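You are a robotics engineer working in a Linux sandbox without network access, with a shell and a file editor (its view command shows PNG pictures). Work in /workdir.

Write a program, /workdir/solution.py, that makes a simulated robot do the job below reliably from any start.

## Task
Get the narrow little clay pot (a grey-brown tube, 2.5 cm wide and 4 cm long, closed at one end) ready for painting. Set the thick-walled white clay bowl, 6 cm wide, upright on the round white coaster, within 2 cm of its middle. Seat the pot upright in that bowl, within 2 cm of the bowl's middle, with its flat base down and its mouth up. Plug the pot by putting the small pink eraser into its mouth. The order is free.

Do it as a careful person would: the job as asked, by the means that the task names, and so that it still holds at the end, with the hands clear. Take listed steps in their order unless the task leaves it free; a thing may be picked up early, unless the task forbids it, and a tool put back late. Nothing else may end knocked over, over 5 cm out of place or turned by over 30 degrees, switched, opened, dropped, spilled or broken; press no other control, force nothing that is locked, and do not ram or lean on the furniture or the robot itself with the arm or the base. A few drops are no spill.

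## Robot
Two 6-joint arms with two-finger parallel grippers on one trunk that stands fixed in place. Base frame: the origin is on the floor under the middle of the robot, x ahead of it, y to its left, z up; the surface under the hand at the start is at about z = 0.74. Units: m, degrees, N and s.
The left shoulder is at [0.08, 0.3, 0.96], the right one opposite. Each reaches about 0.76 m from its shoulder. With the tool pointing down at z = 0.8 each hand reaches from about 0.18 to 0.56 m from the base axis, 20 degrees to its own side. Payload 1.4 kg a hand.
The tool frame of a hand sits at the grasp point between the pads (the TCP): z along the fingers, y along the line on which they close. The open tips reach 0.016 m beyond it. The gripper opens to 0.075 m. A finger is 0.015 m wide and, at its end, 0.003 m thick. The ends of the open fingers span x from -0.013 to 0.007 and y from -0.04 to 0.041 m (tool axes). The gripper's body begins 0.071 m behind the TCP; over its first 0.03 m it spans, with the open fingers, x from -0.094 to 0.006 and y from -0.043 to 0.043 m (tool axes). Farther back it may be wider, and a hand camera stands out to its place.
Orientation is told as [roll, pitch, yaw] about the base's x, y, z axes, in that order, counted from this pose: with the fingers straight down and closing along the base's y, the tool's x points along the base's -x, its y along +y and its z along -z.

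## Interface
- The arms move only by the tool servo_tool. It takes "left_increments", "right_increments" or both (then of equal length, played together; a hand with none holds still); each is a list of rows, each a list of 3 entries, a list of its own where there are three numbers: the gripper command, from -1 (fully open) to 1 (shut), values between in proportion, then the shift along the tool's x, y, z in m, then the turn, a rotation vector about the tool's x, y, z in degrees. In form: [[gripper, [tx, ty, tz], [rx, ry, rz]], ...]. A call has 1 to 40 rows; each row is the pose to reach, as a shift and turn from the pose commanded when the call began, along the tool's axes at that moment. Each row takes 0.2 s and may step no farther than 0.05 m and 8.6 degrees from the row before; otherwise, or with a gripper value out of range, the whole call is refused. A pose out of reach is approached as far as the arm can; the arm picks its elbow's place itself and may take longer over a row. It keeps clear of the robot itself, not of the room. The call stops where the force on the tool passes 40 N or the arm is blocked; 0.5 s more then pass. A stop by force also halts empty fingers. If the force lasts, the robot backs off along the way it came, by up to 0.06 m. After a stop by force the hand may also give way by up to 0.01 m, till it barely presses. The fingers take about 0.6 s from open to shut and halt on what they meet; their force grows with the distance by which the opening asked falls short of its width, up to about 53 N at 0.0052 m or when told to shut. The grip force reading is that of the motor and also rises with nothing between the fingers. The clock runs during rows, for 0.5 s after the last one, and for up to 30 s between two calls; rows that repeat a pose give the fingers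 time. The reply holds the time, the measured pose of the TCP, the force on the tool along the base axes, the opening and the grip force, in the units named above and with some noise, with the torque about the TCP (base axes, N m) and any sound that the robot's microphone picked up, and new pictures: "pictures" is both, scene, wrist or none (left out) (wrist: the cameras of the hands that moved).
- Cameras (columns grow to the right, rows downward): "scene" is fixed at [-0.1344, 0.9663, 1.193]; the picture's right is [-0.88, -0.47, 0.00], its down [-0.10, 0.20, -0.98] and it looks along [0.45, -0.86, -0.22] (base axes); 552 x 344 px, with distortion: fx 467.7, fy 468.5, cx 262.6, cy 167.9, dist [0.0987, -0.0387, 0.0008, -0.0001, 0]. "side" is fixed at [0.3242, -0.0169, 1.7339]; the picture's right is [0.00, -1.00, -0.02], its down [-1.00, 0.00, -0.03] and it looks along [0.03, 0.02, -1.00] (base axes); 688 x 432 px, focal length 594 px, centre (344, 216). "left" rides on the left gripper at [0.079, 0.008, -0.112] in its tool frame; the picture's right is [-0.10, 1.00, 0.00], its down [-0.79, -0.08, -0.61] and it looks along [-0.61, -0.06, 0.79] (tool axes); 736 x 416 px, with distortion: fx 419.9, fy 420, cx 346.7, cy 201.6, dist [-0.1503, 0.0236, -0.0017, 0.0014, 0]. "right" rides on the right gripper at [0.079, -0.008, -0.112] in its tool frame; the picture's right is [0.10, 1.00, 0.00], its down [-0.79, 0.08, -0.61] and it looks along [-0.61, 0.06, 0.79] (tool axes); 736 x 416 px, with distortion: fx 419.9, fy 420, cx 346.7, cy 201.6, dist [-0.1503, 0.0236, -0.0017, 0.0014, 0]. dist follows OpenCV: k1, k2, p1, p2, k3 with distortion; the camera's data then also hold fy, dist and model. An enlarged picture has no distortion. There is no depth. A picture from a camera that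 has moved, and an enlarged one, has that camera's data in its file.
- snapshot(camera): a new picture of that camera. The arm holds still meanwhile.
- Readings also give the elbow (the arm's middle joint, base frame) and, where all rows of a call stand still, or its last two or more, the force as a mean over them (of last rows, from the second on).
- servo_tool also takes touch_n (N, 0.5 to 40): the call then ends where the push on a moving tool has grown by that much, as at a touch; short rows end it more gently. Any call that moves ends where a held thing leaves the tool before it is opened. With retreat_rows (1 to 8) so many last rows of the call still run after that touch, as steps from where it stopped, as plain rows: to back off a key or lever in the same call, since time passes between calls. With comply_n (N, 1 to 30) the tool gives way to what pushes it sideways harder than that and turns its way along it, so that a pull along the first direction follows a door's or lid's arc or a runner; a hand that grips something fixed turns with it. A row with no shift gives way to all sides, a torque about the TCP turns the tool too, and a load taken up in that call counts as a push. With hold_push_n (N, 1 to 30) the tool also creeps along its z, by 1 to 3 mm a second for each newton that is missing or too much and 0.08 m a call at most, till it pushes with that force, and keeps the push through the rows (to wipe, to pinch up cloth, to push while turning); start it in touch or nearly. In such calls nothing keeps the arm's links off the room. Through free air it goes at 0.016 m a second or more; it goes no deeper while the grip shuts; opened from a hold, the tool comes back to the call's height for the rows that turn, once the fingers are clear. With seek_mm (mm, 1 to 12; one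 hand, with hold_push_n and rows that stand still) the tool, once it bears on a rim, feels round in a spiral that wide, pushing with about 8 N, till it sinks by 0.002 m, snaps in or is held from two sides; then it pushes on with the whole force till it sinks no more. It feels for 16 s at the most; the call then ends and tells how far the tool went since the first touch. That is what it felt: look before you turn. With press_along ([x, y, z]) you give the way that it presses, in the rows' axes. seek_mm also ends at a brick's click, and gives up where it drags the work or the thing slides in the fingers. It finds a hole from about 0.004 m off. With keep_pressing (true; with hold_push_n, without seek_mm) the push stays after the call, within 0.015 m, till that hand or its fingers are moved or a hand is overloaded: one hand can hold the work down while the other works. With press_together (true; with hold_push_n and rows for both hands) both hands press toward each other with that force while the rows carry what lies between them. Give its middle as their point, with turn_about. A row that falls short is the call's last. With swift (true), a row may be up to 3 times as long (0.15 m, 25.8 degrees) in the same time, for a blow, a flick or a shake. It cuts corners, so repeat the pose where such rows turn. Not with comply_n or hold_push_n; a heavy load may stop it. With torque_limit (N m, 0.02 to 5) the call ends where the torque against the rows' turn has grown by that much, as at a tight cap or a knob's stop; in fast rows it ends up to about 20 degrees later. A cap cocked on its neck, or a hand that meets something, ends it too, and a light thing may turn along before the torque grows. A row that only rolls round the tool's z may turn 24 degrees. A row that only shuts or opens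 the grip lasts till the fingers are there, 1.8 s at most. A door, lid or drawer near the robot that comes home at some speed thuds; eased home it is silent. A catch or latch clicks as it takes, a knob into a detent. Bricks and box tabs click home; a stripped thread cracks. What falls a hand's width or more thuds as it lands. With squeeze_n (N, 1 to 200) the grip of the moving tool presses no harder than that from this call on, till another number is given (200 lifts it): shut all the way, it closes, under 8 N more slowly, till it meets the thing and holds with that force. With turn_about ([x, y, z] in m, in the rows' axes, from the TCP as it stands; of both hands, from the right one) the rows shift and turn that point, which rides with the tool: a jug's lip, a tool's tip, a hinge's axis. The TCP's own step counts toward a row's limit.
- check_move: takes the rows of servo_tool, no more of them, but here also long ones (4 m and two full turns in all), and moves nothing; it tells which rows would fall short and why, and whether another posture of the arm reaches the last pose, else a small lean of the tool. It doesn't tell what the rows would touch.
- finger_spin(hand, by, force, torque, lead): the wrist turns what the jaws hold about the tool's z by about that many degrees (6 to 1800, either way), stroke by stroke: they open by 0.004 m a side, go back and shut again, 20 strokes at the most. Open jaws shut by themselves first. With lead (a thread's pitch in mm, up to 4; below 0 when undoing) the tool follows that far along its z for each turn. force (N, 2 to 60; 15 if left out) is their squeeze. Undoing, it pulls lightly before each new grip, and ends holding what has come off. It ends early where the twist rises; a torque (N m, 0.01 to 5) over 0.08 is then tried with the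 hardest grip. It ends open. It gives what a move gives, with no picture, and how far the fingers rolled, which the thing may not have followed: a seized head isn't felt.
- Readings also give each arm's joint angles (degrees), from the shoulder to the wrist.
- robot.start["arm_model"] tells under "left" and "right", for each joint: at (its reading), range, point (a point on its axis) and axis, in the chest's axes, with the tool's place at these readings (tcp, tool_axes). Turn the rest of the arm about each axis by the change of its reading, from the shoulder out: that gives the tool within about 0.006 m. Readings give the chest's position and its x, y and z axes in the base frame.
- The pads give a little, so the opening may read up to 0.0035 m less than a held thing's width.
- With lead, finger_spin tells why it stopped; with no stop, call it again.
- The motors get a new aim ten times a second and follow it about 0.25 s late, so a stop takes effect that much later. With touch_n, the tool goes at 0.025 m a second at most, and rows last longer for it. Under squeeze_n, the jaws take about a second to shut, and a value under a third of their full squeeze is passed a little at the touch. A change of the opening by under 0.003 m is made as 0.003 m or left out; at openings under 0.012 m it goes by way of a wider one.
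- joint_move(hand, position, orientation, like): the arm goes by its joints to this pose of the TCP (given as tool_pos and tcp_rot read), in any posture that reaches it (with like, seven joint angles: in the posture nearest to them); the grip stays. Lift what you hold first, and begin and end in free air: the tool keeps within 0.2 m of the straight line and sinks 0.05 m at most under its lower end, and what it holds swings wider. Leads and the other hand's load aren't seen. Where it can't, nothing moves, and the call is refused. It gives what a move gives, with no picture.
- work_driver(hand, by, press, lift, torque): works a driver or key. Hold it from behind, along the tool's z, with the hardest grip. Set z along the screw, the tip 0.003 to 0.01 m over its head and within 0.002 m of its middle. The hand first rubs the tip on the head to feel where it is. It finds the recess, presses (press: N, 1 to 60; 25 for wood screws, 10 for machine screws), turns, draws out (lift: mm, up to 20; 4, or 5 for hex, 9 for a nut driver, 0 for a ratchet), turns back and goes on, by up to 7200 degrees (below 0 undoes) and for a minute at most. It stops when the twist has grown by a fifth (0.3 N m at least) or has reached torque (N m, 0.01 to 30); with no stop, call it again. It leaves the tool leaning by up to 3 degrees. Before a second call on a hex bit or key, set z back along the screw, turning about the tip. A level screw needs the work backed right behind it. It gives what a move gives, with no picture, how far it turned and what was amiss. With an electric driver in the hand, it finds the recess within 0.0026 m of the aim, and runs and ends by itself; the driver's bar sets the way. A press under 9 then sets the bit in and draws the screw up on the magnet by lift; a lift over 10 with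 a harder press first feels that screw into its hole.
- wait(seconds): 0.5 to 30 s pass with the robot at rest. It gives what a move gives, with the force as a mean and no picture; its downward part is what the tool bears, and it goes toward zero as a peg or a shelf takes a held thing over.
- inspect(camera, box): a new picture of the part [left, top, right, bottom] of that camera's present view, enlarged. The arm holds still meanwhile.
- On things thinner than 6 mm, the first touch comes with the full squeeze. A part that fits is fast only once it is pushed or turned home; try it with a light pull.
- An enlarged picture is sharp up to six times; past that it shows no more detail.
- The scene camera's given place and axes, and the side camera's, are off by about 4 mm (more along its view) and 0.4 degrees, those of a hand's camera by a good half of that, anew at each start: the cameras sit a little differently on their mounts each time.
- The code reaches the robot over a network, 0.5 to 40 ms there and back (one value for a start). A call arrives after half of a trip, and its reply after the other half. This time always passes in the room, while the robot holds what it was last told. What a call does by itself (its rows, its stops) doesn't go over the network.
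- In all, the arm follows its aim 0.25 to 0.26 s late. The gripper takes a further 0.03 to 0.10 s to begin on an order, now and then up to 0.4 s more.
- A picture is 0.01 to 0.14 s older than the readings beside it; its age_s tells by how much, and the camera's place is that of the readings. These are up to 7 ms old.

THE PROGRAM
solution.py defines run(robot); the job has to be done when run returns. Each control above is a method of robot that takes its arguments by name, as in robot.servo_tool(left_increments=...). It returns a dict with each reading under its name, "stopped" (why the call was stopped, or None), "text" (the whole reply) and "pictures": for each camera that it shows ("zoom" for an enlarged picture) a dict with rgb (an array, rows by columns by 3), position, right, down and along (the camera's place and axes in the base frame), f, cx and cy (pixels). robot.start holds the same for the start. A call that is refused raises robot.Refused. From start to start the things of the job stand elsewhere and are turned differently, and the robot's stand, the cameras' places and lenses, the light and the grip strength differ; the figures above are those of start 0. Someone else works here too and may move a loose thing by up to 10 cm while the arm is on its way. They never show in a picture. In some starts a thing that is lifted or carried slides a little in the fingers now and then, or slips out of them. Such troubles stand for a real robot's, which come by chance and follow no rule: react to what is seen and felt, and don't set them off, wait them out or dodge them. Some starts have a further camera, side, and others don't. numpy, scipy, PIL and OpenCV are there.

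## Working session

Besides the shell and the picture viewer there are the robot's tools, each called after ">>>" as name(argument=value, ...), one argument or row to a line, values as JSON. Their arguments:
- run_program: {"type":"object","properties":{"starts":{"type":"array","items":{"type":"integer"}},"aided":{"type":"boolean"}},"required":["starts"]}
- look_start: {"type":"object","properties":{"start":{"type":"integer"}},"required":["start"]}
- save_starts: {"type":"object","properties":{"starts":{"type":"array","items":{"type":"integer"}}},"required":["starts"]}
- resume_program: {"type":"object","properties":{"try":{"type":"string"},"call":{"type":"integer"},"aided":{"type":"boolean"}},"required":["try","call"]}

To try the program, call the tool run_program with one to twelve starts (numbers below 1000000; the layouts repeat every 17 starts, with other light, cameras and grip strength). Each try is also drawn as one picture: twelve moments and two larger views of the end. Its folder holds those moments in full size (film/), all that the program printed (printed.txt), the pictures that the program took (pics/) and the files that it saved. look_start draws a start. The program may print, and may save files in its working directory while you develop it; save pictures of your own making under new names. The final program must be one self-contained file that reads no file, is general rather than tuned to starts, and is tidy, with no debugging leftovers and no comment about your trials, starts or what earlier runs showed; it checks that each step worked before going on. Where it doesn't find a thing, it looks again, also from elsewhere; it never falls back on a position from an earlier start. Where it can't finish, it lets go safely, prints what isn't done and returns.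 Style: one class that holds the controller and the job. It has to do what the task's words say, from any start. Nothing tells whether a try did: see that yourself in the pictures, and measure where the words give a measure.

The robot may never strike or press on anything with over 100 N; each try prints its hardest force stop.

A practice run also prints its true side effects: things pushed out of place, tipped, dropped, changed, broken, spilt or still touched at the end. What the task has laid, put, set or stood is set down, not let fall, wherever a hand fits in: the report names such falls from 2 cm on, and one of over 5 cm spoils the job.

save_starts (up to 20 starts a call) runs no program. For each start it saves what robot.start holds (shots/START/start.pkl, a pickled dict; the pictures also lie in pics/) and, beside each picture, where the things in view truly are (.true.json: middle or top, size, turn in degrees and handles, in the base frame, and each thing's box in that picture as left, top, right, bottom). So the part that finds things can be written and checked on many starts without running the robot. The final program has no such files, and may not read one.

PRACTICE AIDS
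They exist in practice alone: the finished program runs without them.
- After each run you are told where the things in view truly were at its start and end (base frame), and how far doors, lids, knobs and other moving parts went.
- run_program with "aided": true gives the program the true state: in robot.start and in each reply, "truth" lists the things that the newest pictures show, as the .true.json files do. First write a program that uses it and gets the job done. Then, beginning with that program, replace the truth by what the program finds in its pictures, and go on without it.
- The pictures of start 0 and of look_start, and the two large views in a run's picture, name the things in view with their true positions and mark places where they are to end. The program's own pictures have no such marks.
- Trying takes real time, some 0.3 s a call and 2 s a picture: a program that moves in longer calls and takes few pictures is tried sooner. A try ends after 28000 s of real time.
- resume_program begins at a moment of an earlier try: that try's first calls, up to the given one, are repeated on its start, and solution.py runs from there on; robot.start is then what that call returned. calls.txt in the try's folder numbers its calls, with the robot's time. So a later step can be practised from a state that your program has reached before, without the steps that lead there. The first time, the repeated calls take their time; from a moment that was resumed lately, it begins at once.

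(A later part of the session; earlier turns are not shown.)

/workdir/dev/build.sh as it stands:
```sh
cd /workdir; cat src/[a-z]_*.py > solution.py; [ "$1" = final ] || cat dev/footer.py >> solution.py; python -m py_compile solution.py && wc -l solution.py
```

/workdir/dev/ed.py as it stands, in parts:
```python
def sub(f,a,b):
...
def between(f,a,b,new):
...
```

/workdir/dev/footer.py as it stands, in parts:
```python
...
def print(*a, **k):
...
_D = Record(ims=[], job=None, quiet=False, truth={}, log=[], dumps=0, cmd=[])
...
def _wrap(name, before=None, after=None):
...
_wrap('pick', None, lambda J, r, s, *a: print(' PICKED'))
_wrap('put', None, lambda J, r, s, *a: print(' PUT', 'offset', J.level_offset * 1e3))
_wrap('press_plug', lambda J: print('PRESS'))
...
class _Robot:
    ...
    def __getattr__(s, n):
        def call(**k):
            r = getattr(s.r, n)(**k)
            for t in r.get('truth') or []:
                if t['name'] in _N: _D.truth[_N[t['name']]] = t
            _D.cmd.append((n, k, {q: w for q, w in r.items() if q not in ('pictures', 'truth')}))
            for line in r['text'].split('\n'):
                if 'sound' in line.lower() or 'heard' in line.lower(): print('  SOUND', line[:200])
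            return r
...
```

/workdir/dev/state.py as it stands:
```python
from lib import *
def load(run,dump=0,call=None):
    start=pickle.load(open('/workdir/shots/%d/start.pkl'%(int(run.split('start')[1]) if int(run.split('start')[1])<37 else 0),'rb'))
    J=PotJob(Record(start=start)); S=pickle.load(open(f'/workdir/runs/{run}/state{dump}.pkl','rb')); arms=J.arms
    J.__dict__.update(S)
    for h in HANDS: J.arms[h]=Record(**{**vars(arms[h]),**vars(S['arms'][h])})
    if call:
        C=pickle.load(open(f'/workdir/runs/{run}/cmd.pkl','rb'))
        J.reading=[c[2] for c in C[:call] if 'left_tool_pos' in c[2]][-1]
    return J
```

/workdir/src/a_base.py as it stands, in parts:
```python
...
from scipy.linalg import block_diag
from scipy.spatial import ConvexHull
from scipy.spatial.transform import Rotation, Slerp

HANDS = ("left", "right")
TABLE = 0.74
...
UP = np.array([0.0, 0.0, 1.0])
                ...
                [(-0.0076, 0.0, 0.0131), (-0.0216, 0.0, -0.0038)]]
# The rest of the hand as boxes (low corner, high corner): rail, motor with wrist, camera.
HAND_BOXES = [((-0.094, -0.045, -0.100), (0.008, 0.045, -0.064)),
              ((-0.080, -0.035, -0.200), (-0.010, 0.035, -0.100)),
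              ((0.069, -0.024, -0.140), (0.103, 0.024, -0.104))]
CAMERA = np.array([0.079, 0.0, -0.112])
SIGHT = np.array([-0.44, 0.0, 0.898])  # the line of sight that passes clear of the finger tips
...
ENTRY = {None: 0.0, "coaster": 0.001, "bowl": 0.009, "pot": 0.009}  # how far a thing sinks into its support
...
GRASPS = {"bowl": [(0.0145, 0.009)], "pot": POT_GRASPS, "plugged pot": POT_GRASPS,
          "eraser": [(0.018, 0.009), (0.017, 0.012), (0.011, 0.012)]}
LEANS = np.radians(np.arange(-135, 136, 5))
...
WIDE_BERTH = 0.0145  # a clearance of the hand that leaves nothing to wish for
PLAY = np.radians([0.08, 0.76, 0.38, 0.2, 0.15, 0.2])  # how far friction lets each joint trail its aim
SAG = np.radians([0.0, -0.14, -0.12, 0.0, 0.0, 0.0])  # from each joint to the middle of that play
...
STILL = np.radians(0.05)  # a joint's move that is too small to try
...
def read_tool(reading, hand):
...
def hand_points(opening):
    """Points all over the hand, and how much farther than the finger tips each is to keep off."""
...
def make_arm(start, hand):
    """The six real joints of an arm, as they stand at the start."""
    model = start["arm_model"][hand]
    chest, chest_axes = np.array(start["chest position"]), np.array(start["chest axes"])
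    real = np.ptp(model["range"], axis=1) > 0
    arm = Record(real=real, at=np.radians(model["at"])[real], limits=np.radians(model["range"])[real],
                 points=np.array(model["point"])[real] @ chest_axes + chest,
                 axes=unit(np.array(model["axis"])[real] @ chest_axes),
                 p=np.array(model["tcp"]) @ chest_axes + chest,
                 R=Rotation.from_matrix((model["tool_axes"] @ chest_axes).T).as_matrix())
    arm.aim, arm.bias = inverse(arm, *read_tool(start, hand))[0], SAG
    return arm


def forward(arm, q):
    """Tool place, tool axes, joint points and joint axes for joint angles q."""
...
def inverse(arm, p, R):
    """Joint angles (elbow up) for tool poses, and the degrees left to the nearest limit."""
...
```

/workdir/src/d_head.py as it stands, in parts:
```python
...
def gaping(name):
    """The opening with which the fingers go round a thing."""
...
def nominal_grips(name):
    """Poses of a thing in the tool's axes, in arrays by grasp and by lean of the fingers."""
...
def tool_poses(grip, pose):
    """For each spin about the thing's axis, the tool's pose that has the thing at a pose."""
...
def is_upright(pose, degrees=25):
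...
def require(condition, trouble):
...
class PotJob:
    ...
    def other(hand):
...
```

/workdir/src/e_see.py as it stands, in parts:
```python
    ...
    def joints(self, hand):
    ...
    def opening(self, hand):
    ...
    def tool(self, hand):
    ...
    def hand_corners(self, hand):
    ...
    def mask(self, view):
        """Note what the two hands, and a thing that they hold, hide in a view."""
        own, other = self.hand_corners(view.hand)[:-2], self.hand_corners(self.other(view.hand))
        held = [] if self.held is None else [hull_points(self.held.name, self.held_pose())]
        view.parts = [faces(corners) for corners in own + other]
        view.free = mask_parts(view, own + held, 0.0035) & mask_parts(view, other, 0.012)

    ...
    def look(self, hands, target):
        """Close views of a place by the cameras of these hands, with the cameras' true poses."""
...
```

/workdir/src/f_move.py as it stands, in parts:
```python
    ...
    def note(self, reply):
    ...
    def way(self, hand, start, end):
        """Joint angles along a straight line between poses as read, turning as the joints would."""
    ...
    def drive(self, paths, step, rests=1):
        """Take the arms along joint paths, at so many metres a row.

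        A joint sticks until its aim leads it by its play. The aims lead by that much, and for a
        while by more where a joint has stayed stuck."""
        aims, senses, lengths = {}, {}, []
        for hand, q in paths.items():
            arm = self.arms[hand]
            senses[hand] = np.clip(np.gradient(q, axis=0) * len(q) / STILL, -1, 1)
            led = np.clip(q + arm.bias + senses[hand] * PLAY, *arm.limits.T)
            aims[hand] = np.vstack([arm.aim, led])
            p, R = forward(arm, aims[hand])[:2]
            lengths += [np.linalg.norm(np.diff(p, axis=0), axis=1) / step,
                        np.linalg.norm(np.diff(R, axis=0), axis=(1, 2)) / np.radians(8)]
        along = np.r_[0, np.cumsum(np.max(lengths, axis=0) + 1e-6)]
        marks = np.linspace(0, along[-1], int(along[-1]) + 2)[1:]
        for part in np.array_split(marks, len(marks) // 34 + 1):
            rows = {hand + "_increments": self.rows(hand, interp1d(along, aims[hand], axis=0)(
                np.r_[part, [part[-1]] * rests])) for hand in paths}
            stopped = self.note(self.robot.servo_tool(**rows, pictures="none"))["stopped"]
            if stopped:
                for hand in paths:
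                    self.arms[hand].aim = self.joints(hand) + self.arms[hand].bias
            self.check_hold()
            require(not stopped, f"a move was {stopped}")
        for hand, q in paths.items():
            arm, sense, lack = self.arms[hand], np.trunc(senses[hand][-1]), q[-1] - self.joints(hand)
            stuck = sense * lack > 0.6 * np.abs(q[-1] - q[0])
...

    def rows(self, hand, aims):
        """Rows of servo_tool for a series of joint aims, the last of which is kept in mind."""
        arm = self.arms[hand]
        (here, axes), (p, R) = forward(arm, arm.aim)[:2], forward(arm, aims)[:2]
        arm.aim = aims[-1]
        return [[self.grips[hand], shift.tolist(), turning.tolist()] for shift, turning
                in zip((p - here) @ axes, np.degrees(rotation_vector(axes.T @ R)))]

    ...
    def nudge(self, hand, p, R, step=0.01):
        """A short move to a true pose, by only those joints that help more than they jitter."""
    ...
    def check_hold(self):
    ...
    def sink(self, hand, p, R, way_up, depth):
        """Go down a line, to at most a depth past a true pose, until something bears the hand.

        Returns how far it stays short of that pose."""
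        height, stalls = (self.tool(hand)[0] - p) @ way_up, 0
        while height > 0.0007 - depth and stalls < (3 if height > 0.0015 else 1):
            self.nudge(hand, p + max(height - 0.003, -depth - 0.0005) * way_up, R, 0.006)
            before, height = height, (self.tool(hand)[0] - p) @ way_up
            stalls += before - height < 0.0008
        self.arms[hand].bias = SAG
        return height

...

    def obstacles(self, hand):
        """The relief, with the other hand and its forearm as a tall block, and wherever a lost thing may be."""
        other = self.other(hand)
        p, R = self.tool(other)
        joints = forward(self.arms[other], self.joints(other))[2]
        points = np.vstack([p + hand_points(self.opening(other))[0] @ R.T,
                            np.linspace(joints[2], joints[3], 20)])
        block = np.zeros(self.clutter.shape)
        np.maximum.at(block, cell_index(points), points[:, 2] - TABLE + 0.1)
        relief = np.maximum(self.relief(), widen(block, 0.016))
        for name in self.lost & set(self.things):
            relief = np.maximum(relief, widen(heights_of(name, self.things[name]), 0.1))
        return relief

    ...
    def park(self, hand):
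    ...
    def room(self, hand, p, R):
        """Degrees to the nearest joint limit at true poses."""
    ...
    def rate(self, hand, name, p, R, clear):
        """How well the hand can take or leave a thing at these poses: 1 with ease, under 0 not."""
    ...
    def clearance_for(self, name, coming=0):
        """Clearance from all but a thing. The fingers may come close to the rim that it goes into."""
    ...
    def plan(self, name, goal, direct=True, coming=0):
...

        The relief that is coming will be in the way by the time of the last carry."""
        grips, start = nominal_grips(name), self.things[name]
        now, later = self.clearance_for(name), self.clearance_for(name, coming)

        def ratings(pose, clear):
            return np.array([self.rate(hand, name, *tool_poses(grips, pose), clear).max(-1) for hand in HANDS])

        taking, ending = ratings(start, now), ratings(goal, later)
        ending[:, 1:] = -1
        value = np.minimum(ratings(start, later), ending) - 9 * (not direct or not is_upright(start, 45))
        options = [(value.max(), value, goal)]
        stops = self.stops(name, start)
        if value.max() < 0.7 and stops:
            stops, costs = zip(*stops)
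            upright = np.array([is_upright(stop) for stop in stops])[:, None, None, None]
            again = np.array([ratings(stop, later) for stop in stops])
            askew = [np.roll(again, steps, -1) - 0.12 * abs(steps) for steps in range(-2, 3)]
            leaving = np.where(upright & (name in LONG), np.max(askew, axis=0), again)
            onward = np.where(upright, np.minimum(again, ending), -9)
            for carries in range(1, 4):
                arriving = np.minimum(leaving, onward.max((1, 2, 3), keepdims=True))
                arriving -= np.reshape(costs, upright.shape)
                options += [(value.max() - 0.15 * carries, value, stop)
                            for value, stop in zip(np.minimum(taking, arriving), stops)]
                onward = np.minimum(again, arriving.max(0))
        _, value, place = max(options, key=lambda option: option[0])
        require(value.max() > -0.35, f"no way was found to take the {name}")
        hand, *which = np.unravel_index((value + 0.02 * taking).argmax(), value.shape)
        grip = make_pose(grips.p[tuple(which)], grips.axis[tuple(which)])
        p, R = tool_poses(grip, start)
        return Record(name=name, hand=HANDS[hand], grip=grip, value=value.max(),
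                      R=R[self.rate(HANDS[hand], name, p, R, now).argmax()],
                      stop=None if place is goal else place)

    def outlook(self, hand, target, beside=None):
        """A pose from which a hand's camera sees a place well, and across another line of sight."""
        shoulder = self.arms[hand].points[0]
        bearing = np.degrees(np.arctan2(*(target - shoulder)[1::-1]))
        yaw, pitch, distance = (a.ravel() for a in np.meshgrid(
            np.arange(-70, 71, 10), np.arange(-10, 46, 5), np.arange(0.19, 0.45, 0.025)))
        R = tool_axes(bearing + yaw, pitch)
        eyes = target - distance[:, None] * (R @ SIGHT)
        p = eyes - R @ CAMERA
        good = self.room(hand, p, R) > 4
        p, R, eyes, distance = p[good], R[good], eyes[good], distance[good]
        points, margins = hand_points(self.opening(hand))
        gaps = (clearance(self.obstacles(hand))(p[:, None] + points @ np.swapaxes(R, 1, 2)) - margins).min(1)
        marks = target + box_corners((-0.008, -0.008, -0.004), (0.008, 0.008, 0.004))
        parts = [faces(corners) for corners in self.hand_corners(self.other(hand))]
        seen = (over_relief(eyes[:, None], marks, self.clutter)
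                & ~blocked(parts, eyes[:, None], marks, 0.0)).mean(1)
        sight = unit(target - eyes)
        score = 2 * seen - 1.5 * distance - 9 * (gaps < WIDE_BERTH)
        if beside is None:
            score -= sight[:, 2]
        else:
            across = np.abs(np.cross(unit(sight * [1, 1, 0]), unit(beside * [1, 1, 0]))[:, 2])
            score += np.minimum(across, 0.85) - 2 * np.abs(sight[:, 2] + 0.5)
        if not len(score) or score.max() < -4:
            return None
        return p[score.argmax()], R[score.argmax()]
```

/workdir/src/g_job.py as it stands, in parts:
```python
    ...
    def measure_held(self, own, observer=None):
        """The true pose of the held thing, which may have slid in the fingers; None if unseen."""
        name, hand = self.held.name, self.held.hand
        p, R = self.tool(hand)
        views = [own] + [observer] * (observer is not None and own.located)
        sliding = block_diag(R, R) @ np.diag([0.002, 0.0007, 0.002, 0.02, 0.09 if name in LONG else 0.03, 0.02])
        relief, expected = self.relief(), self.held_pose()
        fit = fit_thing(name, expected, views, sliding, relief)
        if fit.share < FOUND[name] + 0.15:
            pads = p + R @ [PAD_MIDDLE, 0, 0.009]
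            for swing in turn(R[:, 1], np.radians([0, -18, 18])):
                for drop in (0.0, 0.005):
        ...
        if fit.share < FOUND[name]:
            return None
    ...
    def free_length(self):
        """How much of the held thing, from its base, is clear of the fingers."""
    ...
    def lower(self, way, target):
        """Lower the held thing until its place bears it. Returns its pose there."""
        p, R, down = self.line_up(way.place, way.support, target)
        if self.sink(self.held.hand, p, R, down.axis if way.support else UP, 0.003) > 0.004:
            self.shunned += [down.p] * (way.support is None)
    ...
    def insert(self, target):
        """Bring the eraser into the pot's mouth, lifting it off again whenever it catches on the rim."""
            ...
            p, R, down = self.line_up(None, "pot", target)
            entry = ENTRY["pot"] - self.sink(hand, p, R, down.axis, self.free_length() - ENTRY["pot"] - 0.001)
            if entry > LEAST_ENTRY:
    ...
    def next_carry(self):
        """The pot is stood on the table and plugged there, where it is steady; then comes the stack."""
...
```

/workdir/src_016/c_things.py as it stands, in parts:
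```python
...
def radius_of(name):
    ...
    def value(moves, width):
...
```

```bash
cd /workdir; cat > /tmp/t1.py <<'E'
import sys; sys.path.insert(0,'/workdir/dev')
from state import *
from scipy.spatial.distance import cdist
J=load('019_start3',9,394)
def pts(h):
    p,R=J.tool(h); jt=forward(J.arms[h],J.joints(h))[2]
    return {'hand':p+hand_points(J.opening(h))[0]@R.T,'fore':np.linspace(jt[2],jt[3],20),'wrist':np.linspace(jt[3],jt[4],5),'roll':np.linspace(jt[4],p,20)},p,R,jt
(A,pa,Ra,ja),(B,pb,Rb,jb)=pts('left'),pts('right')
for a in A:
    for b in B:
        D=cdist(A[a],B[b]); i,j=np.unravel_index(D.argmin(),D.shape); print(a,b,'%.3f'%D.min(),(A[a][i]-pa)@Ra,(B[b][j]-pb)@Rb)
print((ja-pa)@Ra)
J=load('019_start3',1)
name='pot'; grips=nominal_grips(name); start=J.things[name]; clear=J.clearance_for(name)
for h in HANDS:
    p,R=tool_poses(grips,start); r=J.rate(h,name,p,R,clear)
    for g in range(5):
        k=np.unravel_index(r[g].argmax(),r[g].shape); P,Q=p[g][k],R[g][k]
        pt,m=hand_points(gaping(name)); tips = hand_points(2 * radius_of(name) + 0.004)[0]; tips = tips[tips[:, 2] > 0.005]; pt,m=np.vstack([pt,tips]),np.r_[m,0*tips[:,0]]
        gp=clear(P+pt@Q.T)-m
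        print(h,GRASPS[name][g],'%.2f'%r[g].max(),'lean',np.degrees(LEANS[k[0]]).round(),Q[:,2],'room',J.room(h,P[None],Q[None]),'gap %.1f'%(gp.min()*1e3),pt[gp.argmin()]*1e3,(P+Q@pt[gp.argmin()])*1e3)
print(J.spots[:20])
E
python /tmp/t1.py
```

```text
hand hand 0.065 [-0.01  0.03 -0.2 ] [-0.09  0.05 -0.06]
hand fore 0.200 [-0.01  0.03 -0.2 ] [-0.1   0.04 -0.23]
hand wrist 0.186 [ 0.1   0.02 -0.14] [-0.07 -0.03 -0.16]
hand roll 0.104 [ 0.01  0.04 -0.1 ] [0. 0. 0.]
fore hand 0.098 [ 0.   -0.   -0.22] [-0.09  0.05 -0.06]
fore fore 0.210 [ 0.   -0.   -0.22] [-0.1   0.06 -0.23]
fore wrist 0.211 [ 0.   -0.   -0.22] [-0.08 -0.01 -0.19]
fore roll 0.185 [ 0.   -0.   -0.22] [-0.03 -0.01 -0.07]
wrist hand 0.077 [-0.02  0.03 -0.17] [-0.09  0.05 -0.06]
wrist fore 0.210 [ 0.   -0.   -0.22] [-0.1   0.06 -0.23]
wrist wrist 0.206 [-0.02  0.03 -0.17] [-0.07 -0.03 -0.16]
wrist roll 0.125 [-0.03  0.04 -0.16] [-0.01 -0.   -0.02]
roll hand 0.080 [-0.03  0.04 -0.16] [-0.09  0.04 -0.06]
roll fore 0.234 [-0.03  0.04 -0.16] [-0.1   0.03 -0.22]
roll wrist 0.208 [-0.03  0.04 -0.16] [-0.07 -0.03 -0.16]
roll roll 0.120 [-0.02  0.03 -0.12] [0. 0. 0.]
[[-0.12 -0.47 -0.2 ]
 [-0.09 -0.45 -0.23]
 [ 0.02 -0.23 -0.32]
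 [ 0.   -0.   -0.22]
 [-0.03  0.04 -0.16]
 [-0.04  0.   -0.12]]
left (0.029, 0.009) -1.00 lean -135.0 [ 0.46  0.55 -0.69] room [-9.] gap -44.2 [-94.   20.3 -62. ] [ 486.9  -209.72  734.43]
left (0.029, 0.013) -1.00 lean -135.0 [ 0.46  0.55 -0.69] room [-9.] gap -40.8 [-94.   20.3 -62. ] [ 485.04 -211.93  737.2 ]
left (0.02, 0.009) -1.00 lean -135.0 [ 0.46  0.55 -0.69] room [-9.] gap -44.2 [-94.   20.3 -62. ] [ 481.11 -216.61  734.23]
left (0.02, 0.013) -1.00 lean -135.0 [ 0.46  0.55 -0.69] room [-9.] gap -40.6 [-94.   22.7 -63. ] [ 480.63 -220.92  737.69]
left (0.011, 0.009) -1.00 lean -135.0 [ 0.46  0.55 -0.69] room [-9.] gap -44.2 [-94.   20.3 -62. ] [ 475.33 -223.51  734.04]
right (0.029, 0.009) -0.74 lean 100.0 [ 0.13  0.15 -0.98] room [9.38] gap -5.8 [  7.  -20.3  15. ] [ 556.89 -126.27  745.07]
right (0.029, 0.013) -0.24 lean 100.0 [ 0.13  0.15 -0.98] room [9.5] gap -1.9 [  7.  -20.3  15. ] [ 556.39 -126.86  749.  ]
right (0.02, 0.009) -0.72 lean 100.0 [ 0.13  0.15 -0.98] room [11.99] gap -5.7 [  7.  -16.8  14. ] [ 548.3  -131.06  745.86]
right (0.02, 0.013) -0.29 lean 95.0 [ 0.07  0.08 -0.99] room [5.03] gap -2.1 [  7.  -14.8  15. ] [ 546.22 -130.44  749.46]
right (0.011, 0.009) -0.88 lean 95.0 [ 0.2  -0.03 -0.98] room [14.28] gap -6.5 [-4.  22.3 16. ] [ 520.59 -105.6   741.73]
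[(array([0.64, 0.28]), np.float32(0.070860006)), (array([0.6 , 0.22]), np.float32(0.10365918)), (array([0.49, 0.  ]), np.float32(0.13679625)), (array([0.64, 0.21]), np.float32(0.15109466)), (array([0.58, 0.17]), np.float32(0.15596072)), (array([0.61, 0.25]), np.float32(0.1584091)), (array([0.61, 0.31]), np.float32(0.16022903)), (array([0.62, 0.17]), np.float32(0.19896609)), (array([ 0.55, -0.02]), np.float32(0.20646384)), (array([ 0.64, -0.06]), np.float32(0.27867728)), (array([0.56, 0.14]), np.float32(0.33927852)), (array([ 0.64, -0.02]), np.float32(0.34938848)), (array([0.55, 0.2 ]), np.float32(0.36331052)), (array([0.64, 0.03]), np.float32(0.37384313)), (array([0.54, 0.1 ]), np.float32(0.38265198)), (array([0.6 , 0.14]), np.float32(0.452838)), (array([0.64, 0.13]), np.float32(0.47701818)), (array([0.6 , 0.01]), np.float32(0.5803508)), (array([ 0.57, -0.06]), np.float32(0.6014689)), (array([ 0.59, -0.03]), np.float32(0.7070259))]
```

```bash
cd /workdir; python - <<'E'
import pickle,glob,re,collections
for f in sorted(glob.glob('runs/01[5-9]*/cmd.pkl')):
    C=pickle.load(open(f,'rb')); c=collections.Counter()
    for x in C:
        for l in x[2]['text'].split('\n'):
            if ':' not in l[:24] and 'allow a turn' not in l: c[re.sub(r'[\d.]+','#',l)[:130]]+=1
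    print(f,dict(c))
E
for s in 7 1 10; do grep -h "sink\|settle.*calls [4-9]\|dest" runs/019_start$s/log.txt | sed 's/  */ /g; s/\[ /[/g' | cut -c1-200; echo; done
```

```text
runs/015_start0/cmd.pkl {'taken': 58, '# times; it has an f, cx and cy of its own': 18}
runs/015_start1/cmd.pkl {'taken': 122, '# times; it has an f, cx and cy of its own': 34}
runs/015_start2/cmd.pkl {'taken': 107, '# times; it has an f, cx and cy of its own': 22}
runs/015_start5/cmd.pkl {'taken': 62, '# times; it has an f, cx and cy of its own': 13}
runs/015_start6/cmd.pkl {'taken': 115, '# times; it has an f, cx and cy of its own': 33, 'the right forearm leant on something, up to # N': 15}
runs/015_start7/cmd.pkl {'taken': 89, '# times; it has an f, cx and cy of its own': 18, 'the right wrist leant on something, up to # N': 1, 'stopped in row # (right hand): the force on the tool passed its limit at # N (the readings are from after the stop); the commanded': 1}
runs/016_start1/cmd.pkl {'taken': 132, '# times; it has an f, cx and cy of its own': 35}
runs/016_start7/cmd.pkl {'taken': 262, '# times; it has an f, cx and cy of its own': 59, 'stopped in row # (right hand): the held thing left the tool; the commanded pose is now the measured one': 1}
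runs/019_start1/cmd.pkl {'taken': 78, '# times; it has an f, cx and cy of its own': 26}
runs/019_start10/cmd.pkl {'taken': 64, '# times; it has an f, cx and cy of its own': 28}
runs/019_start3/cmd.pkl {'taken': 217, 'stopped in row # (right hand): the held thing left the tool; the commanded pose is now the measured one': 1, '# times; it has an f, cx and cy of its own': 21, 'left hand out of reach, approached as far as the arm can: row # (row #: the arm would meet the other arm; short by # m and # degre': 17, 'left hand out of reach, approached as far as the arm can: row # (row #: joint # at its end (# is at the shoulder); short by # m an': 7, 'left hand out of reach, approached as far as the arm can: row # (row #: joint #, # at its end (# is at the shoulder); short by # m': 4, "left hand out of reach, approached as far as the arm can: row # (row #: the arm would meet the robot's body; short by # m and # de": 4}
runs/019_start7/cmd.pkl {'taken': 60, '# times; it has an f, cx and cy of its own': 24}
 dest pot [408.8 -207. 770.7] score 1.12 z [0.37, 0.06, -0.93] free 13.4
 sink -1.1 [-1. -0.8 9.6] [-1.1 -0.3 6.7] [1.8 -0.4 4.6] [0.4 -0.5 0.7] [0.6 -0.8 -1.1]
 dest coaster [429.4 -160.3 746.2] score 1.14 z [0.1, 0.12, -0.99] free 8.7
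 sink 0.7 [0.3 0.3 0.7] [0.6 1.1 0.7]
 dest bowl [430.5 -160.9 757.8] score 1.12 z [0.16, 0.05, -0.99] free 21.0
 sink -0.6 [0.5 0.8 10.1] [0.2 0.1 8.7] [-1. 0.2 4.8] [-0.9 0.3 0.5] [0.7 1.2 -0.4] [1.4 1.2 -0.6]
 dest bowl [433.9 -156. 757.6] score 1.13 z [0.13, 0.08, -0.99] free 22.1
 sink -0.8 [0.5 -0.3 9.2] [-0.1 0.3 5.3] [0.2 0.4 2.6] [-0.3 0.4 1.7] [-0.2 -0.1 -0.8] [0.2 -0.2 -0.8]

 dest None [599. 143. 740.] score 0.62 z [0.12, -0.61, -0.79] free 22.9
 sink -2.4 [-0.3 1.1 2.2] [-0.2 1.6 -1.9] [2.6 2.1 -2.4]
 dest pot [601.4 142.7 770.8] score 0.79 z [0.37, -0.13, -0.92] free 11.4
 settle l by [0.4 -1.5 -20.6] miss [-0.1 0.4 -0.2] 0.4 calls 6
 sink 0.0 [0.5 -0.5 9.3] [-0.1 0.8 7.3] [-1.8 0.8 1.1] [0.2 0.2 0. ]
 dest coaster [494.8 96.2 746.3] score 1.12 z [0.25, -0.04, -0.97] free 8.1
 sink -0.7 [-1.5 1.6 0. ] [1. -0.1 -0.7]
 dest bowl [495.5 95.7 757.4] score 1.11 z [0.4, -0.25, -0.88] free 19.5
 settle l by [-0.3 -2.4 -20.5] miss [-0. 0.9 -0.3] 1.1 calls 4
 sink -0.2 [-0.8 0.1 8.8] [0. 0.3 6.3] [0.1 -0.1 3.6] [0.9 0.3 1.3] [-0.4 -0.1 -0.3] [1.5 -1.1 -0.2]
 dest bowl [498.5 92.8 757.4] score 1.12 z [0.35, -0.21, -0.91] free 20.8
 sink -0.1 [-0.3 -0.6 9.9] [-0.6 -0.2 7. ] [-1.4 -0.6 3.8] [-0.4 -0.5 1.8] [-0.7 -0.6 -0.1] [0.6 -1. -0.1]
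 dest bowl [500.3 91.2 757.3] score 1.12 z [0.34, -0.21, -0.92] free 20.4
 sink -0.0 [-1.3 0.2 11.7] [-2.1 0.3 7.3] [1.3 -1.2 6.1] [-0.4 -0.3 4. ] [-0.7 0.1 1.2] [-0.8 -0.5 0. ] [1.4 -0.8 -0. ]

 dest None [541. 317. 740.] score 1.11 z [0.49, 0.01, -0.87] free 24.3
 sink 0.3 [1.6 1.1 3.4] [0.4 0. 0.3]
 dest pot [539.5 317.2 770.4] score 0.87 z [0.04, -0.13, -0.99] free 9.9
 settle l by [2.9 5.3 -1.1] miss [0.7 0.1 -0.8] 2.4 calls 8
 settle l by [-0.1 -1.9 -18. ] miss [-0.3 -0.1 -0.1] 0.8 calls 4
 sink 7.3 [1. 0.3 11.7] [0.1 0.7 9.4] [2.1 -0.6 7.9] [1.6 1.4 7.7] [1.8 0.9 7.9] [2. -0.1 7. ] [2.6 -0.5 7.3]
 settle l by [0.8 0.2 1.4] miss [-0.1 0.1 -1.1] 1.0 calls 8
 sink 2.1 [0.7 0.4 11.6] [-0. 0.3 9.8] [-0.2 0.4 7.1] [1.1 -0.6 4.8] [-0.7 -0.3 2.1]
 dest coaster [391.2 -3.1 746.7] score 1.16 z [0.07, -0.06, -1.0] free 8.1
 sink 0.3 [-0.8 0.7 0.4] [-0.9 0.4 0.3]
 dest bowl [391.5 -3.9 757.5] score 1.15 z [0.11, -0.09, -0.99] free 22.6
 sink 0.5 [0.8 0.1 11.8] [0.8 -0.8 11.2] [-0.7 0.7 6.6] [-0.7 0.7 2.6] [0.5 -0.4 0.5]
```

```bash
cd /workdir; sed -n '/PLAN plugged/,$p' runs/019_start1/log.txt | grep -v glide | grep -A8 "sink\|PLAN" | grep "sink\|PUT\|look l.* r \|fit.*bowl\|PLAN\|fit.*pot share" | sed 's/  */ /g; s/\[ /[/g' | cut -c1-210 | awk '!/fit/ || NR%3==0' | head -40; python - <<'E'
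import pickle,glob,re,collections,numpy as np
C=pickle.load(open('runs/015_start6/cmd.pkl','rb'))
for i,x in enumerate(C):
    for l in x[2]['text'].split('\n'):
        if 'leant' in l: r=x[2]; print(i+1,r['clock'],l,r['right_tool_pos'],r['right_tcp_rot'],r['right_elbow'])
E
```

```text
PLAN plugged pot left lean 30 z [0.48, -0.16, -0.86] -> seat v 1.08 t 228
 fit#41 plugged pot share 0.79 n 122 moved [0.1 0. -0. ] turned 0.5 tilt 0.5 base [601.6 142.4 -0. ]
 sink -0.2 [-0.8 0.1 8.8] [0. 0.3 6.3] [0.1 -0.1 3.6] [0.9 0.3 1.3] [-0.4 -0.1 -0.3] [1.5 -1.1 -0.2]
 look l [0.2 0.1 0.1] 0.0 r [0.2 0. -0.3] 0.0 {'bowl': ([0.498, 0.084, 0.757], 0), 'coaster': ([0.497, 0.084, 0.744], 0), 'pot': ([0.499, 0.082, 0.777], 10), 'eraser': ([0.5, 0.08, 0.791], 10)}
 fit#52 plugged pot share 0.66 n 222 moved [3.2 -3.7 -0.9] turned 9.8 tilt 9.8 base [496.8 95.3 16.7]
 fit#58 plugged pot share 0.46 n 224 moved [1. -4.6 -0.3] turned 7.6 tilt 13.7 base [495.2 93.8 17.2]
PLAN plugged pot left lean 25 z [0.18, -0.18, -0.97] -> seat v 1.08 t 290
 sink -0.1 [-0.3 -0.6 9.9] [-0.6 -0.2 7. ] [-1.4 -0.6 3.8] [-0.4 -0.5 1.8] [-0.7 -0.6 -0.1] [0.6 -1. -0.1]
 look l [0.1 0. -0. ] 0.1 r [0.1 0.1 -0. ] 0.0 {'bowl': ([0.5, 0.083, 0.757], 0), 'coaster': ([0.499, 0.083, 0.744], 0), 'pot': ([0.501, 0.081, 0.777], 11), 'eraser': ([0.503, 0.079, 0.791], 11)}
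 fit#84 plugged pot share 0.66 n 221 moved [2.4 2.3 -0.4] turned 9.0 tilt 9.7 base [498. 93. 16.7]
 fit#90 plugged pot share 0.30 n 226 moved [-1.8 -1.1 1.7] turned 3.4 tilt 13.0 base [498.2 91. 19. ]
PLAN plugged pot left lean 25 z [0.22, -0.12, -0.97] -> seat v 1.09 t 348
 fit#100 plugged pot share 0.63 n 121 moved [0.5 -0.4 0. ] turned 1.1 tilt 9.9 base [498.1 92.2 16.3]
 sink -0.0 [-1.3 0.2 11.7] [-2.1 0.3 7.3] [1.3 -1.2 6.1] [-0.4 -0.3 4. ] [-0.7 0.1 1.2] [-0.8 -0.5 0. ] [1.4 -0.8 -0. ]
 look l [0. 0.1 -0.1] 0.0 r [-0. 0. 0.1] 0.0 {'bowl': ([0.503, 0.081, 0.757], 0), 'coaster': ([0.502, 0.081, 0.744], 0), 'pot': ([0.504, 0.079, 0.777], 11), 'eraser': ([0.506, 0.077, 0.791], 11)}
 fit#116 plugged pot share 0.71 n 221 moved [-0.3 -0.1 -0.4] turned 1.9 tilt 9.4 base [501.3 91. 16.8]
 fit#122 plugged pot share 0.34 n 228 moved [1.5 -1.3 1.8] turned 1.1 tilt 11.6 base [502.7 90.1 19.1]
212 303.4 the right forearm leant on something, up to 4 N [0.5372, -0.2849, 0.7782] [-0.1, -4.0, -81.2] [0.303, -0.308, 1.1021]
214 305.3 the right forearm leant on something, up to 4 N [0.5358, -0.2852, 0.778] [-0.4, -4.1, -80.4] [0.303, -0.308, 1.1011]
215 306.2 the right forearm leant on something, up to 6 N [0.5374, -0.2849, 0.7779] [-0.2, -4.1, -81.9] [0.303, -0.3081, 1.102]
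216 307.2 the right forearm leant on something, up to 6 N [0.5375, -0.2849, 0.778] [-0.1, -4.1, -81.9] [0.303, -0.3081, 1.102]
220 311.4 the right forearm leant on something, up to 5 N [0.5357, -0.285, 0.7774] [0.1, -4.1, -79.5] [0.302, -0.308, 1.103]
221 312.4 the right forearm leant on something, up to 5 N [0.5341, -0.2848, 0.7775] [-0.4, -4.0, -79.4] [0.302, -0.308, 1.103]
222 313.3 the right forearm leant on something, up to 4 N [0.5336, -0.2851, 0.7781] [-0.6, -4.1, -78.6] [0.302, -0.3081, 1.102]
223 314.2 the right forearm leant on something, up to 6 N [0.5351, -0.2842, 0.7776] [-0.3, -4.2, -79.4] [0.3029, -0.308, 1.1019]
224 315.2 the right forearm leant on something, up to 5 N [0.5337, -0.2859, 0.7778] [-0.8, -4.3, -79.4] [0.303, -0.3081, 1.101]
225 316.2 the right forearm leant on something, up to 5 N [0.5331, -0.2858, 0.7777] [-0.7, -4.1, -76.7] [0.303, -0.3081, 1.101]
226 317.8 the right forearm leant on something, up to 5 N [0.5304, -0.2858, 0.7759] [-0.1, -4.2, -81.7] [0.299, -0.3081, 1.108]
231 322.9 the right forearm leant on something, up to 5 N [0.5313, -0.2839, 0.7746] [-0.2, -4.2, -84.0] [0.2991, -0.3079, 1.1072]
232 323.6 the right forearm leant on something, up to 5 N [0.5317, -0.2851, 0.7747] [0.1, -4.4, -81.8] [0.2991, -0.3079, 1.1072]
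233 324.6 the right forearm leant on something, up to 5 N [0.5328, -0.2853, 0.7751] [0.0, -4.2, -82.7] [0.3, -0.3079, 1.1061]
234 325.3 the right forearm leant on something, up to 5 N [0.5325, -0.2854, 0.7758] [0.0, -4.2, -82.7] [0.2989, -0.3079, 1.1069]
```

```bash
cd /workdir; cat > /tmp/e.py <<'E'
import sys; sys.path.insert(0,'/workdir/dev')
from ed import *
sub('a_base.py','''    arm.aim, arm.bias = inverse(arm, *read_tool(start, hand))[0], SAG
''','''    arm.aim, arm.doubt, arm.bias = inverse(arm, *read_tool(start, hand))[0], np.full(6, 0.2), SAG
''')
sub('a_base.py','''# The rest of the hand as boxes (low corner, high corner): rail, motor with wrist, camera.
HAND_BOXES = [((-0.094, -0.045, -0.100), (0.008, 0.045, -0.064)),
              ((-0.080, -0.035, -0.200), (-0.010, 0.035, -0.100)),
''','''# The rest of the hand as boxes (low corner, high corner): rail, motor, wrist, camera.
HAND_BOXES = [((-0.094, -0.045, -0.100), (0.008, 0.045, -0.064)),
              ((-0.080, -0.035, -0.135), (-0.010, 0.035, -0.100)),
              ((-0.092, -0.052, -0.240), (0.012, 0.052, -0.135)),
''')
sub('e_see.py','self.hand_corners(view.hand)[:-2]','self.hand_corners(view.hand)[:-3]')
between('f_move.py','''            stopped = self.note(self.robot.servo_tool(**rows''','''    def rows(''','''            reply = self.note(self.robot.servo_tool(**rows, pictures="none"))
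            trouble = reply["stopped"] or "out of reach" * ("out of reach" in reply["text"])
            for hand in paths if trouble else []:
                self.arms[hand].aim, self.arms[hand].doubt = self.joints(hand), np.full(6, 5.0)
            self.check_hold()
            require(not trouble, f"a move fell short: {trouble}")
        for hand, q in paths.items():
            self.learn_friction(self.arms[hand], q[-1] - q[0], q[-1] - self.joints(hand), senses[hand][-1])

    @staticmethod
    def learn_friction(arm, asked, lack, senses):
        """Joints that stayed stuck get more lead for a while; the others tell where the aims truly are."""
        moved = np.abs(senses) == 1
        stuck = moved & (senses * lack > 0.6 * np.abs(asked))
        gain = (moved & ~stuck) * arm.doubt / (arm.doubt + 1)
        arm.aim = arm.aim - gain * (lack + arm.bias - SAG)
        arm.doubt = (1 - gain) * arm.doubt + 0.002
        boost = senses * np.minimum(0.4 * np.abs(lack) + STILL, 5 * STILL)
        arm.bias = np.where(stuck, arm.bias + boost, SAG + 0.7 * (arm.bias - SAG))

''')
sub('f_move.py','''        A joint sticks until its aim leads it by its play. The aims lead by that much, and for a
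        while by more where a joint has stayed stuck."""''','''        A joint sticks until its aim leads it by its play, so the aims lead by that much."""''')
sub('f_move.py','''        while height > 0.0007 - depth and stalls < (3 if height > 0.0015 else 1):
            self.nudge(hand, p + max(height - 0.003, -depth - 0.0005) * way_up, R, 0.006)
''','''        while height > 0.001 - depth and stalls < (3 if height > 0.0015 else 1):
            self.nudge(hand, p + max(height - 0.003, -depth) * way_up, R, 0.006)
''')
sub('g_job.py','down.axis if way.support else UP, 0.003) > 0.004','down.axis if way.support else UP, 0.0005) > 0.004')
sub('g_job.py','self.free_length() - ENTRY["pot"] - 0.001)','self.free_length() - ENTRY["pot"] - 0.0005)')
sub('g_job.py','''        name, hand = self.held.name, self.held.hand
        self.measure_held(*self.look(''','''        name, hand = self.held.name, self.held.hand
        self.park(self.other(hand))
        self.measure_held(*self.look(''')
between('f_move.py','''    def obstacles(self, hand):''','''        block = np.zeros''','''    def arm_points(self, hand, p, R):
        """Points on a hand and along its forearm, at true poses of the tool."""
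        arm = self.arms[hand]
        joints = forward(arm, inverse(arm, p, R)[0])[2]
        forearm = np.linspace(joints[..., 2, :], joints[..., 3, :], 20, axis=-2)
        return np.concatenate([p[..., None, :] + hand_points(self.opening(hand))[0] @ np.swapaxes(R, -1, -2),
                               forearm], -2)

    def obstacles(self, hand):
        """The relief, with the other arm as a tall block, and with wherever a lost thing may be."""
        points = self.arm_points(self.other(hand), *self.tool(self.other(hand)))
''')
sub('f_move.py','''        score = 2 * seen - 1.5 * distance - 9 * (gaps < WIDE_BERTH)
''','''        worker = KDTree(self.arm_points(self.other(hand), *self.tool(self.other(hand))))
        elbow_room = worker.query(self.arm_points(hand, p, R)[:, ::4], distance_upper_bound=0.2)[0].min(1)
        score = 2 * seen - 1.5 * distance - 9 * (gaps < WIDE_BERTH) - 9 * (elbow_room < ARMS_APART)
''')
sub('a_base.py','from scipy.spatial import ConvexHull','from scipy.spatial import ConvexHull, KDTree')
sub('a_base.py','Rotation, Slerp','Rotation')
sub('a_base.py','PLAY = np','ARMS_APART = 0.12\nPLAY = np')
sub('f_move.py','''        value = np.minimum(ratings(start, later), ending) - 9 * (not direct or not is_upright(start, 45))
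''','''        value = chain(ratings(start, later), ending) - 9 * (not direct or not is_upright(start, 45))
''')
sub('f_move.py','''zip(np.minimum(taking, arriving), stops)]''','''zip(chain(taking, arriving), stops)]''')
sub('f_move.py','''        taking, ending = ratings(start, now)''','''        def chain(first, rest):
            return np.minimum(first, rest) + 0.08 * rest.clip(0)

        taking, ending = ratings(start, now)''')
sub('f_move.py','value.max() > -0.35, f"no way','value.max() > -0.75, f"no way')
sub('f_move.py','if value.max() < 0.7 and stops','if value.max() < 0.77 and stops')
sub('/workdir/dev/footer.py','''_wrap('put', None, lambda J, r, s, *a: print(' PUT', 'offset', J.level_offset * 1e3))''','''def _ua(J, r, s, *a):
    if J.pot in J.things and J.things[J.pot].p[2] > TABLE + .01 and J.last_name == J.pot: print(' SEAT used', s * 1e3, 'base', (J.things[J.pot].p - J.things['bowl'].p) * 1e3, 'lean', np.degrees(J.things[J.pot].axis[:2]), 'true tilt', _D.truth.get('pot', {}).get('tilt'), 'bowl yaw', _D.truth.get('bowl', {}).get('turn'))
    else: print(' PUT')
def _ub(J): J.last_name = J.held.name; return J.level_offset
_wrap('put', _ub, _ua)
_wrap('outlook', None, lambda J, r, s, *a: print('  outlook', r and (r[0] * 1e3, r[1][:, 2])))''')
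sub('/workdir/dev/footer.py','''if 'sound' in line.lower() or 'heard' in line.lower(): print('  SOUND', line[:200])''','''if 'heard' in line.lower(): print('  SOUND', line[:200])
                if 'leant' in line or 'out of reach' in line: print('! ' + line[:150])''')
E
python /tmp/e.py; python - <<'E'
import json,glob
print([ {k:v for k,v in t.items() if k!='box'} for t in json.load(open(sorted(glob.glob('/workdir/shots/1/pics/*scene.true.json'))[0])) if 'bowl' in t['name']])
E
cat > /tmp/t1.py <<'E'
import sys; sys.path.insert(0,'/workdir/dev')
from state import *
for run,d,call in (('019_start3',9,394),('016_start7',0,75)):
    J=load(run,d,call); J.lost=set()
    w='left' if J.opening('left')<.03 else 'right'; p,R=J.tool(w)
    t0=time.time(); o=J.outlook(J.other(w),p+R@[0,0,.03],R@SIGHT); print(p,o and (o[0],o[1][:,2]),time.time()-t0)
for run in ('019_start3','019_start1','019_start10','019_start7'):
    J=load(run,0); J.lost=set(); t0=time.time(); pl=J.next_carry(); print(run,pl.name,pl.hand,pl.value,pl.stop,time.time()-t0)
E
python /tmp/t1.py; sh dev/build.sh
```

```text
[0.48 0.   0.8 ] (array([ 0.52, -0.26,  0.92]), array([-0.07,  0.64, -0.77])) 0.320997953414917
[ 0.4  -0.21  0.81] (array([0.44, 0.01, 0.93]), array([-0.05, -0.57, -0.82])) 0.16640162467956543
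019_start3 pot right -0.2886970535139115 namespace(p=array([ 0.58, -0.05,  0.75]), axis=array([ 0.87, -0.5 ,  0.  ])) 8.787067890167236
019_start1 pot left 0.47852852301576954 namespace(p=array([0.6 , 0.14, 0.74]), axis=array([0., 0., 1.])) 8.571828126907349
019_start10 pot left 0.3409504484996464 namespace(p=array([ 0.51, -0.01,  0.74]), axis=array([0., 0., 1.])) 2.297452449798584
019_start7 eraser right 0.8752587602252098 None 1.1634678840637207
2003 solution.pyTraceback (most recent call last):
  File "<stdin>", line 2, in <module>
TypeError: string indices must be integers, not 'str'
```

```bash
cd /workdir; python - <<'E'
import pickle
C=open(sorted(__import__('glob').glob('/workdir/shots/1/pics/*scene.true.json'))[0]).read(); i=C.index('pinch bowl'); print(C[i-20:i+400].replace('\n','').replace('  ',''))
E
```

```text
s": [{"name": "clay pinch bowl", "centre": [0.482, 0.235, 0.751], "size": [0.059, 0.058, 0.02], "yaw": 16.0, "tilt": 0, "foot_top_z": [0.741, 0.761], "box": [283, 236, 309, 252]}, {"name": "round clay coaster", "centre": [0.495, 0.085, 0.744], "size": [0.076, 0.077, 0.007], "yaw": -90.0, "tilt": 0, "foot_top_z": [0.741, 0.748], "box": [267, 268, 300, 289]}, {"name": "tall clay pot", "centre": [0.458, 0.003, 0.753], "
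```

```bash
cd /workdir; sed -i "s/.get('turn'))/.get('yaw'))/" dev/footer.py; sh dev/build.sh
```

```text
2003 solution.py
```

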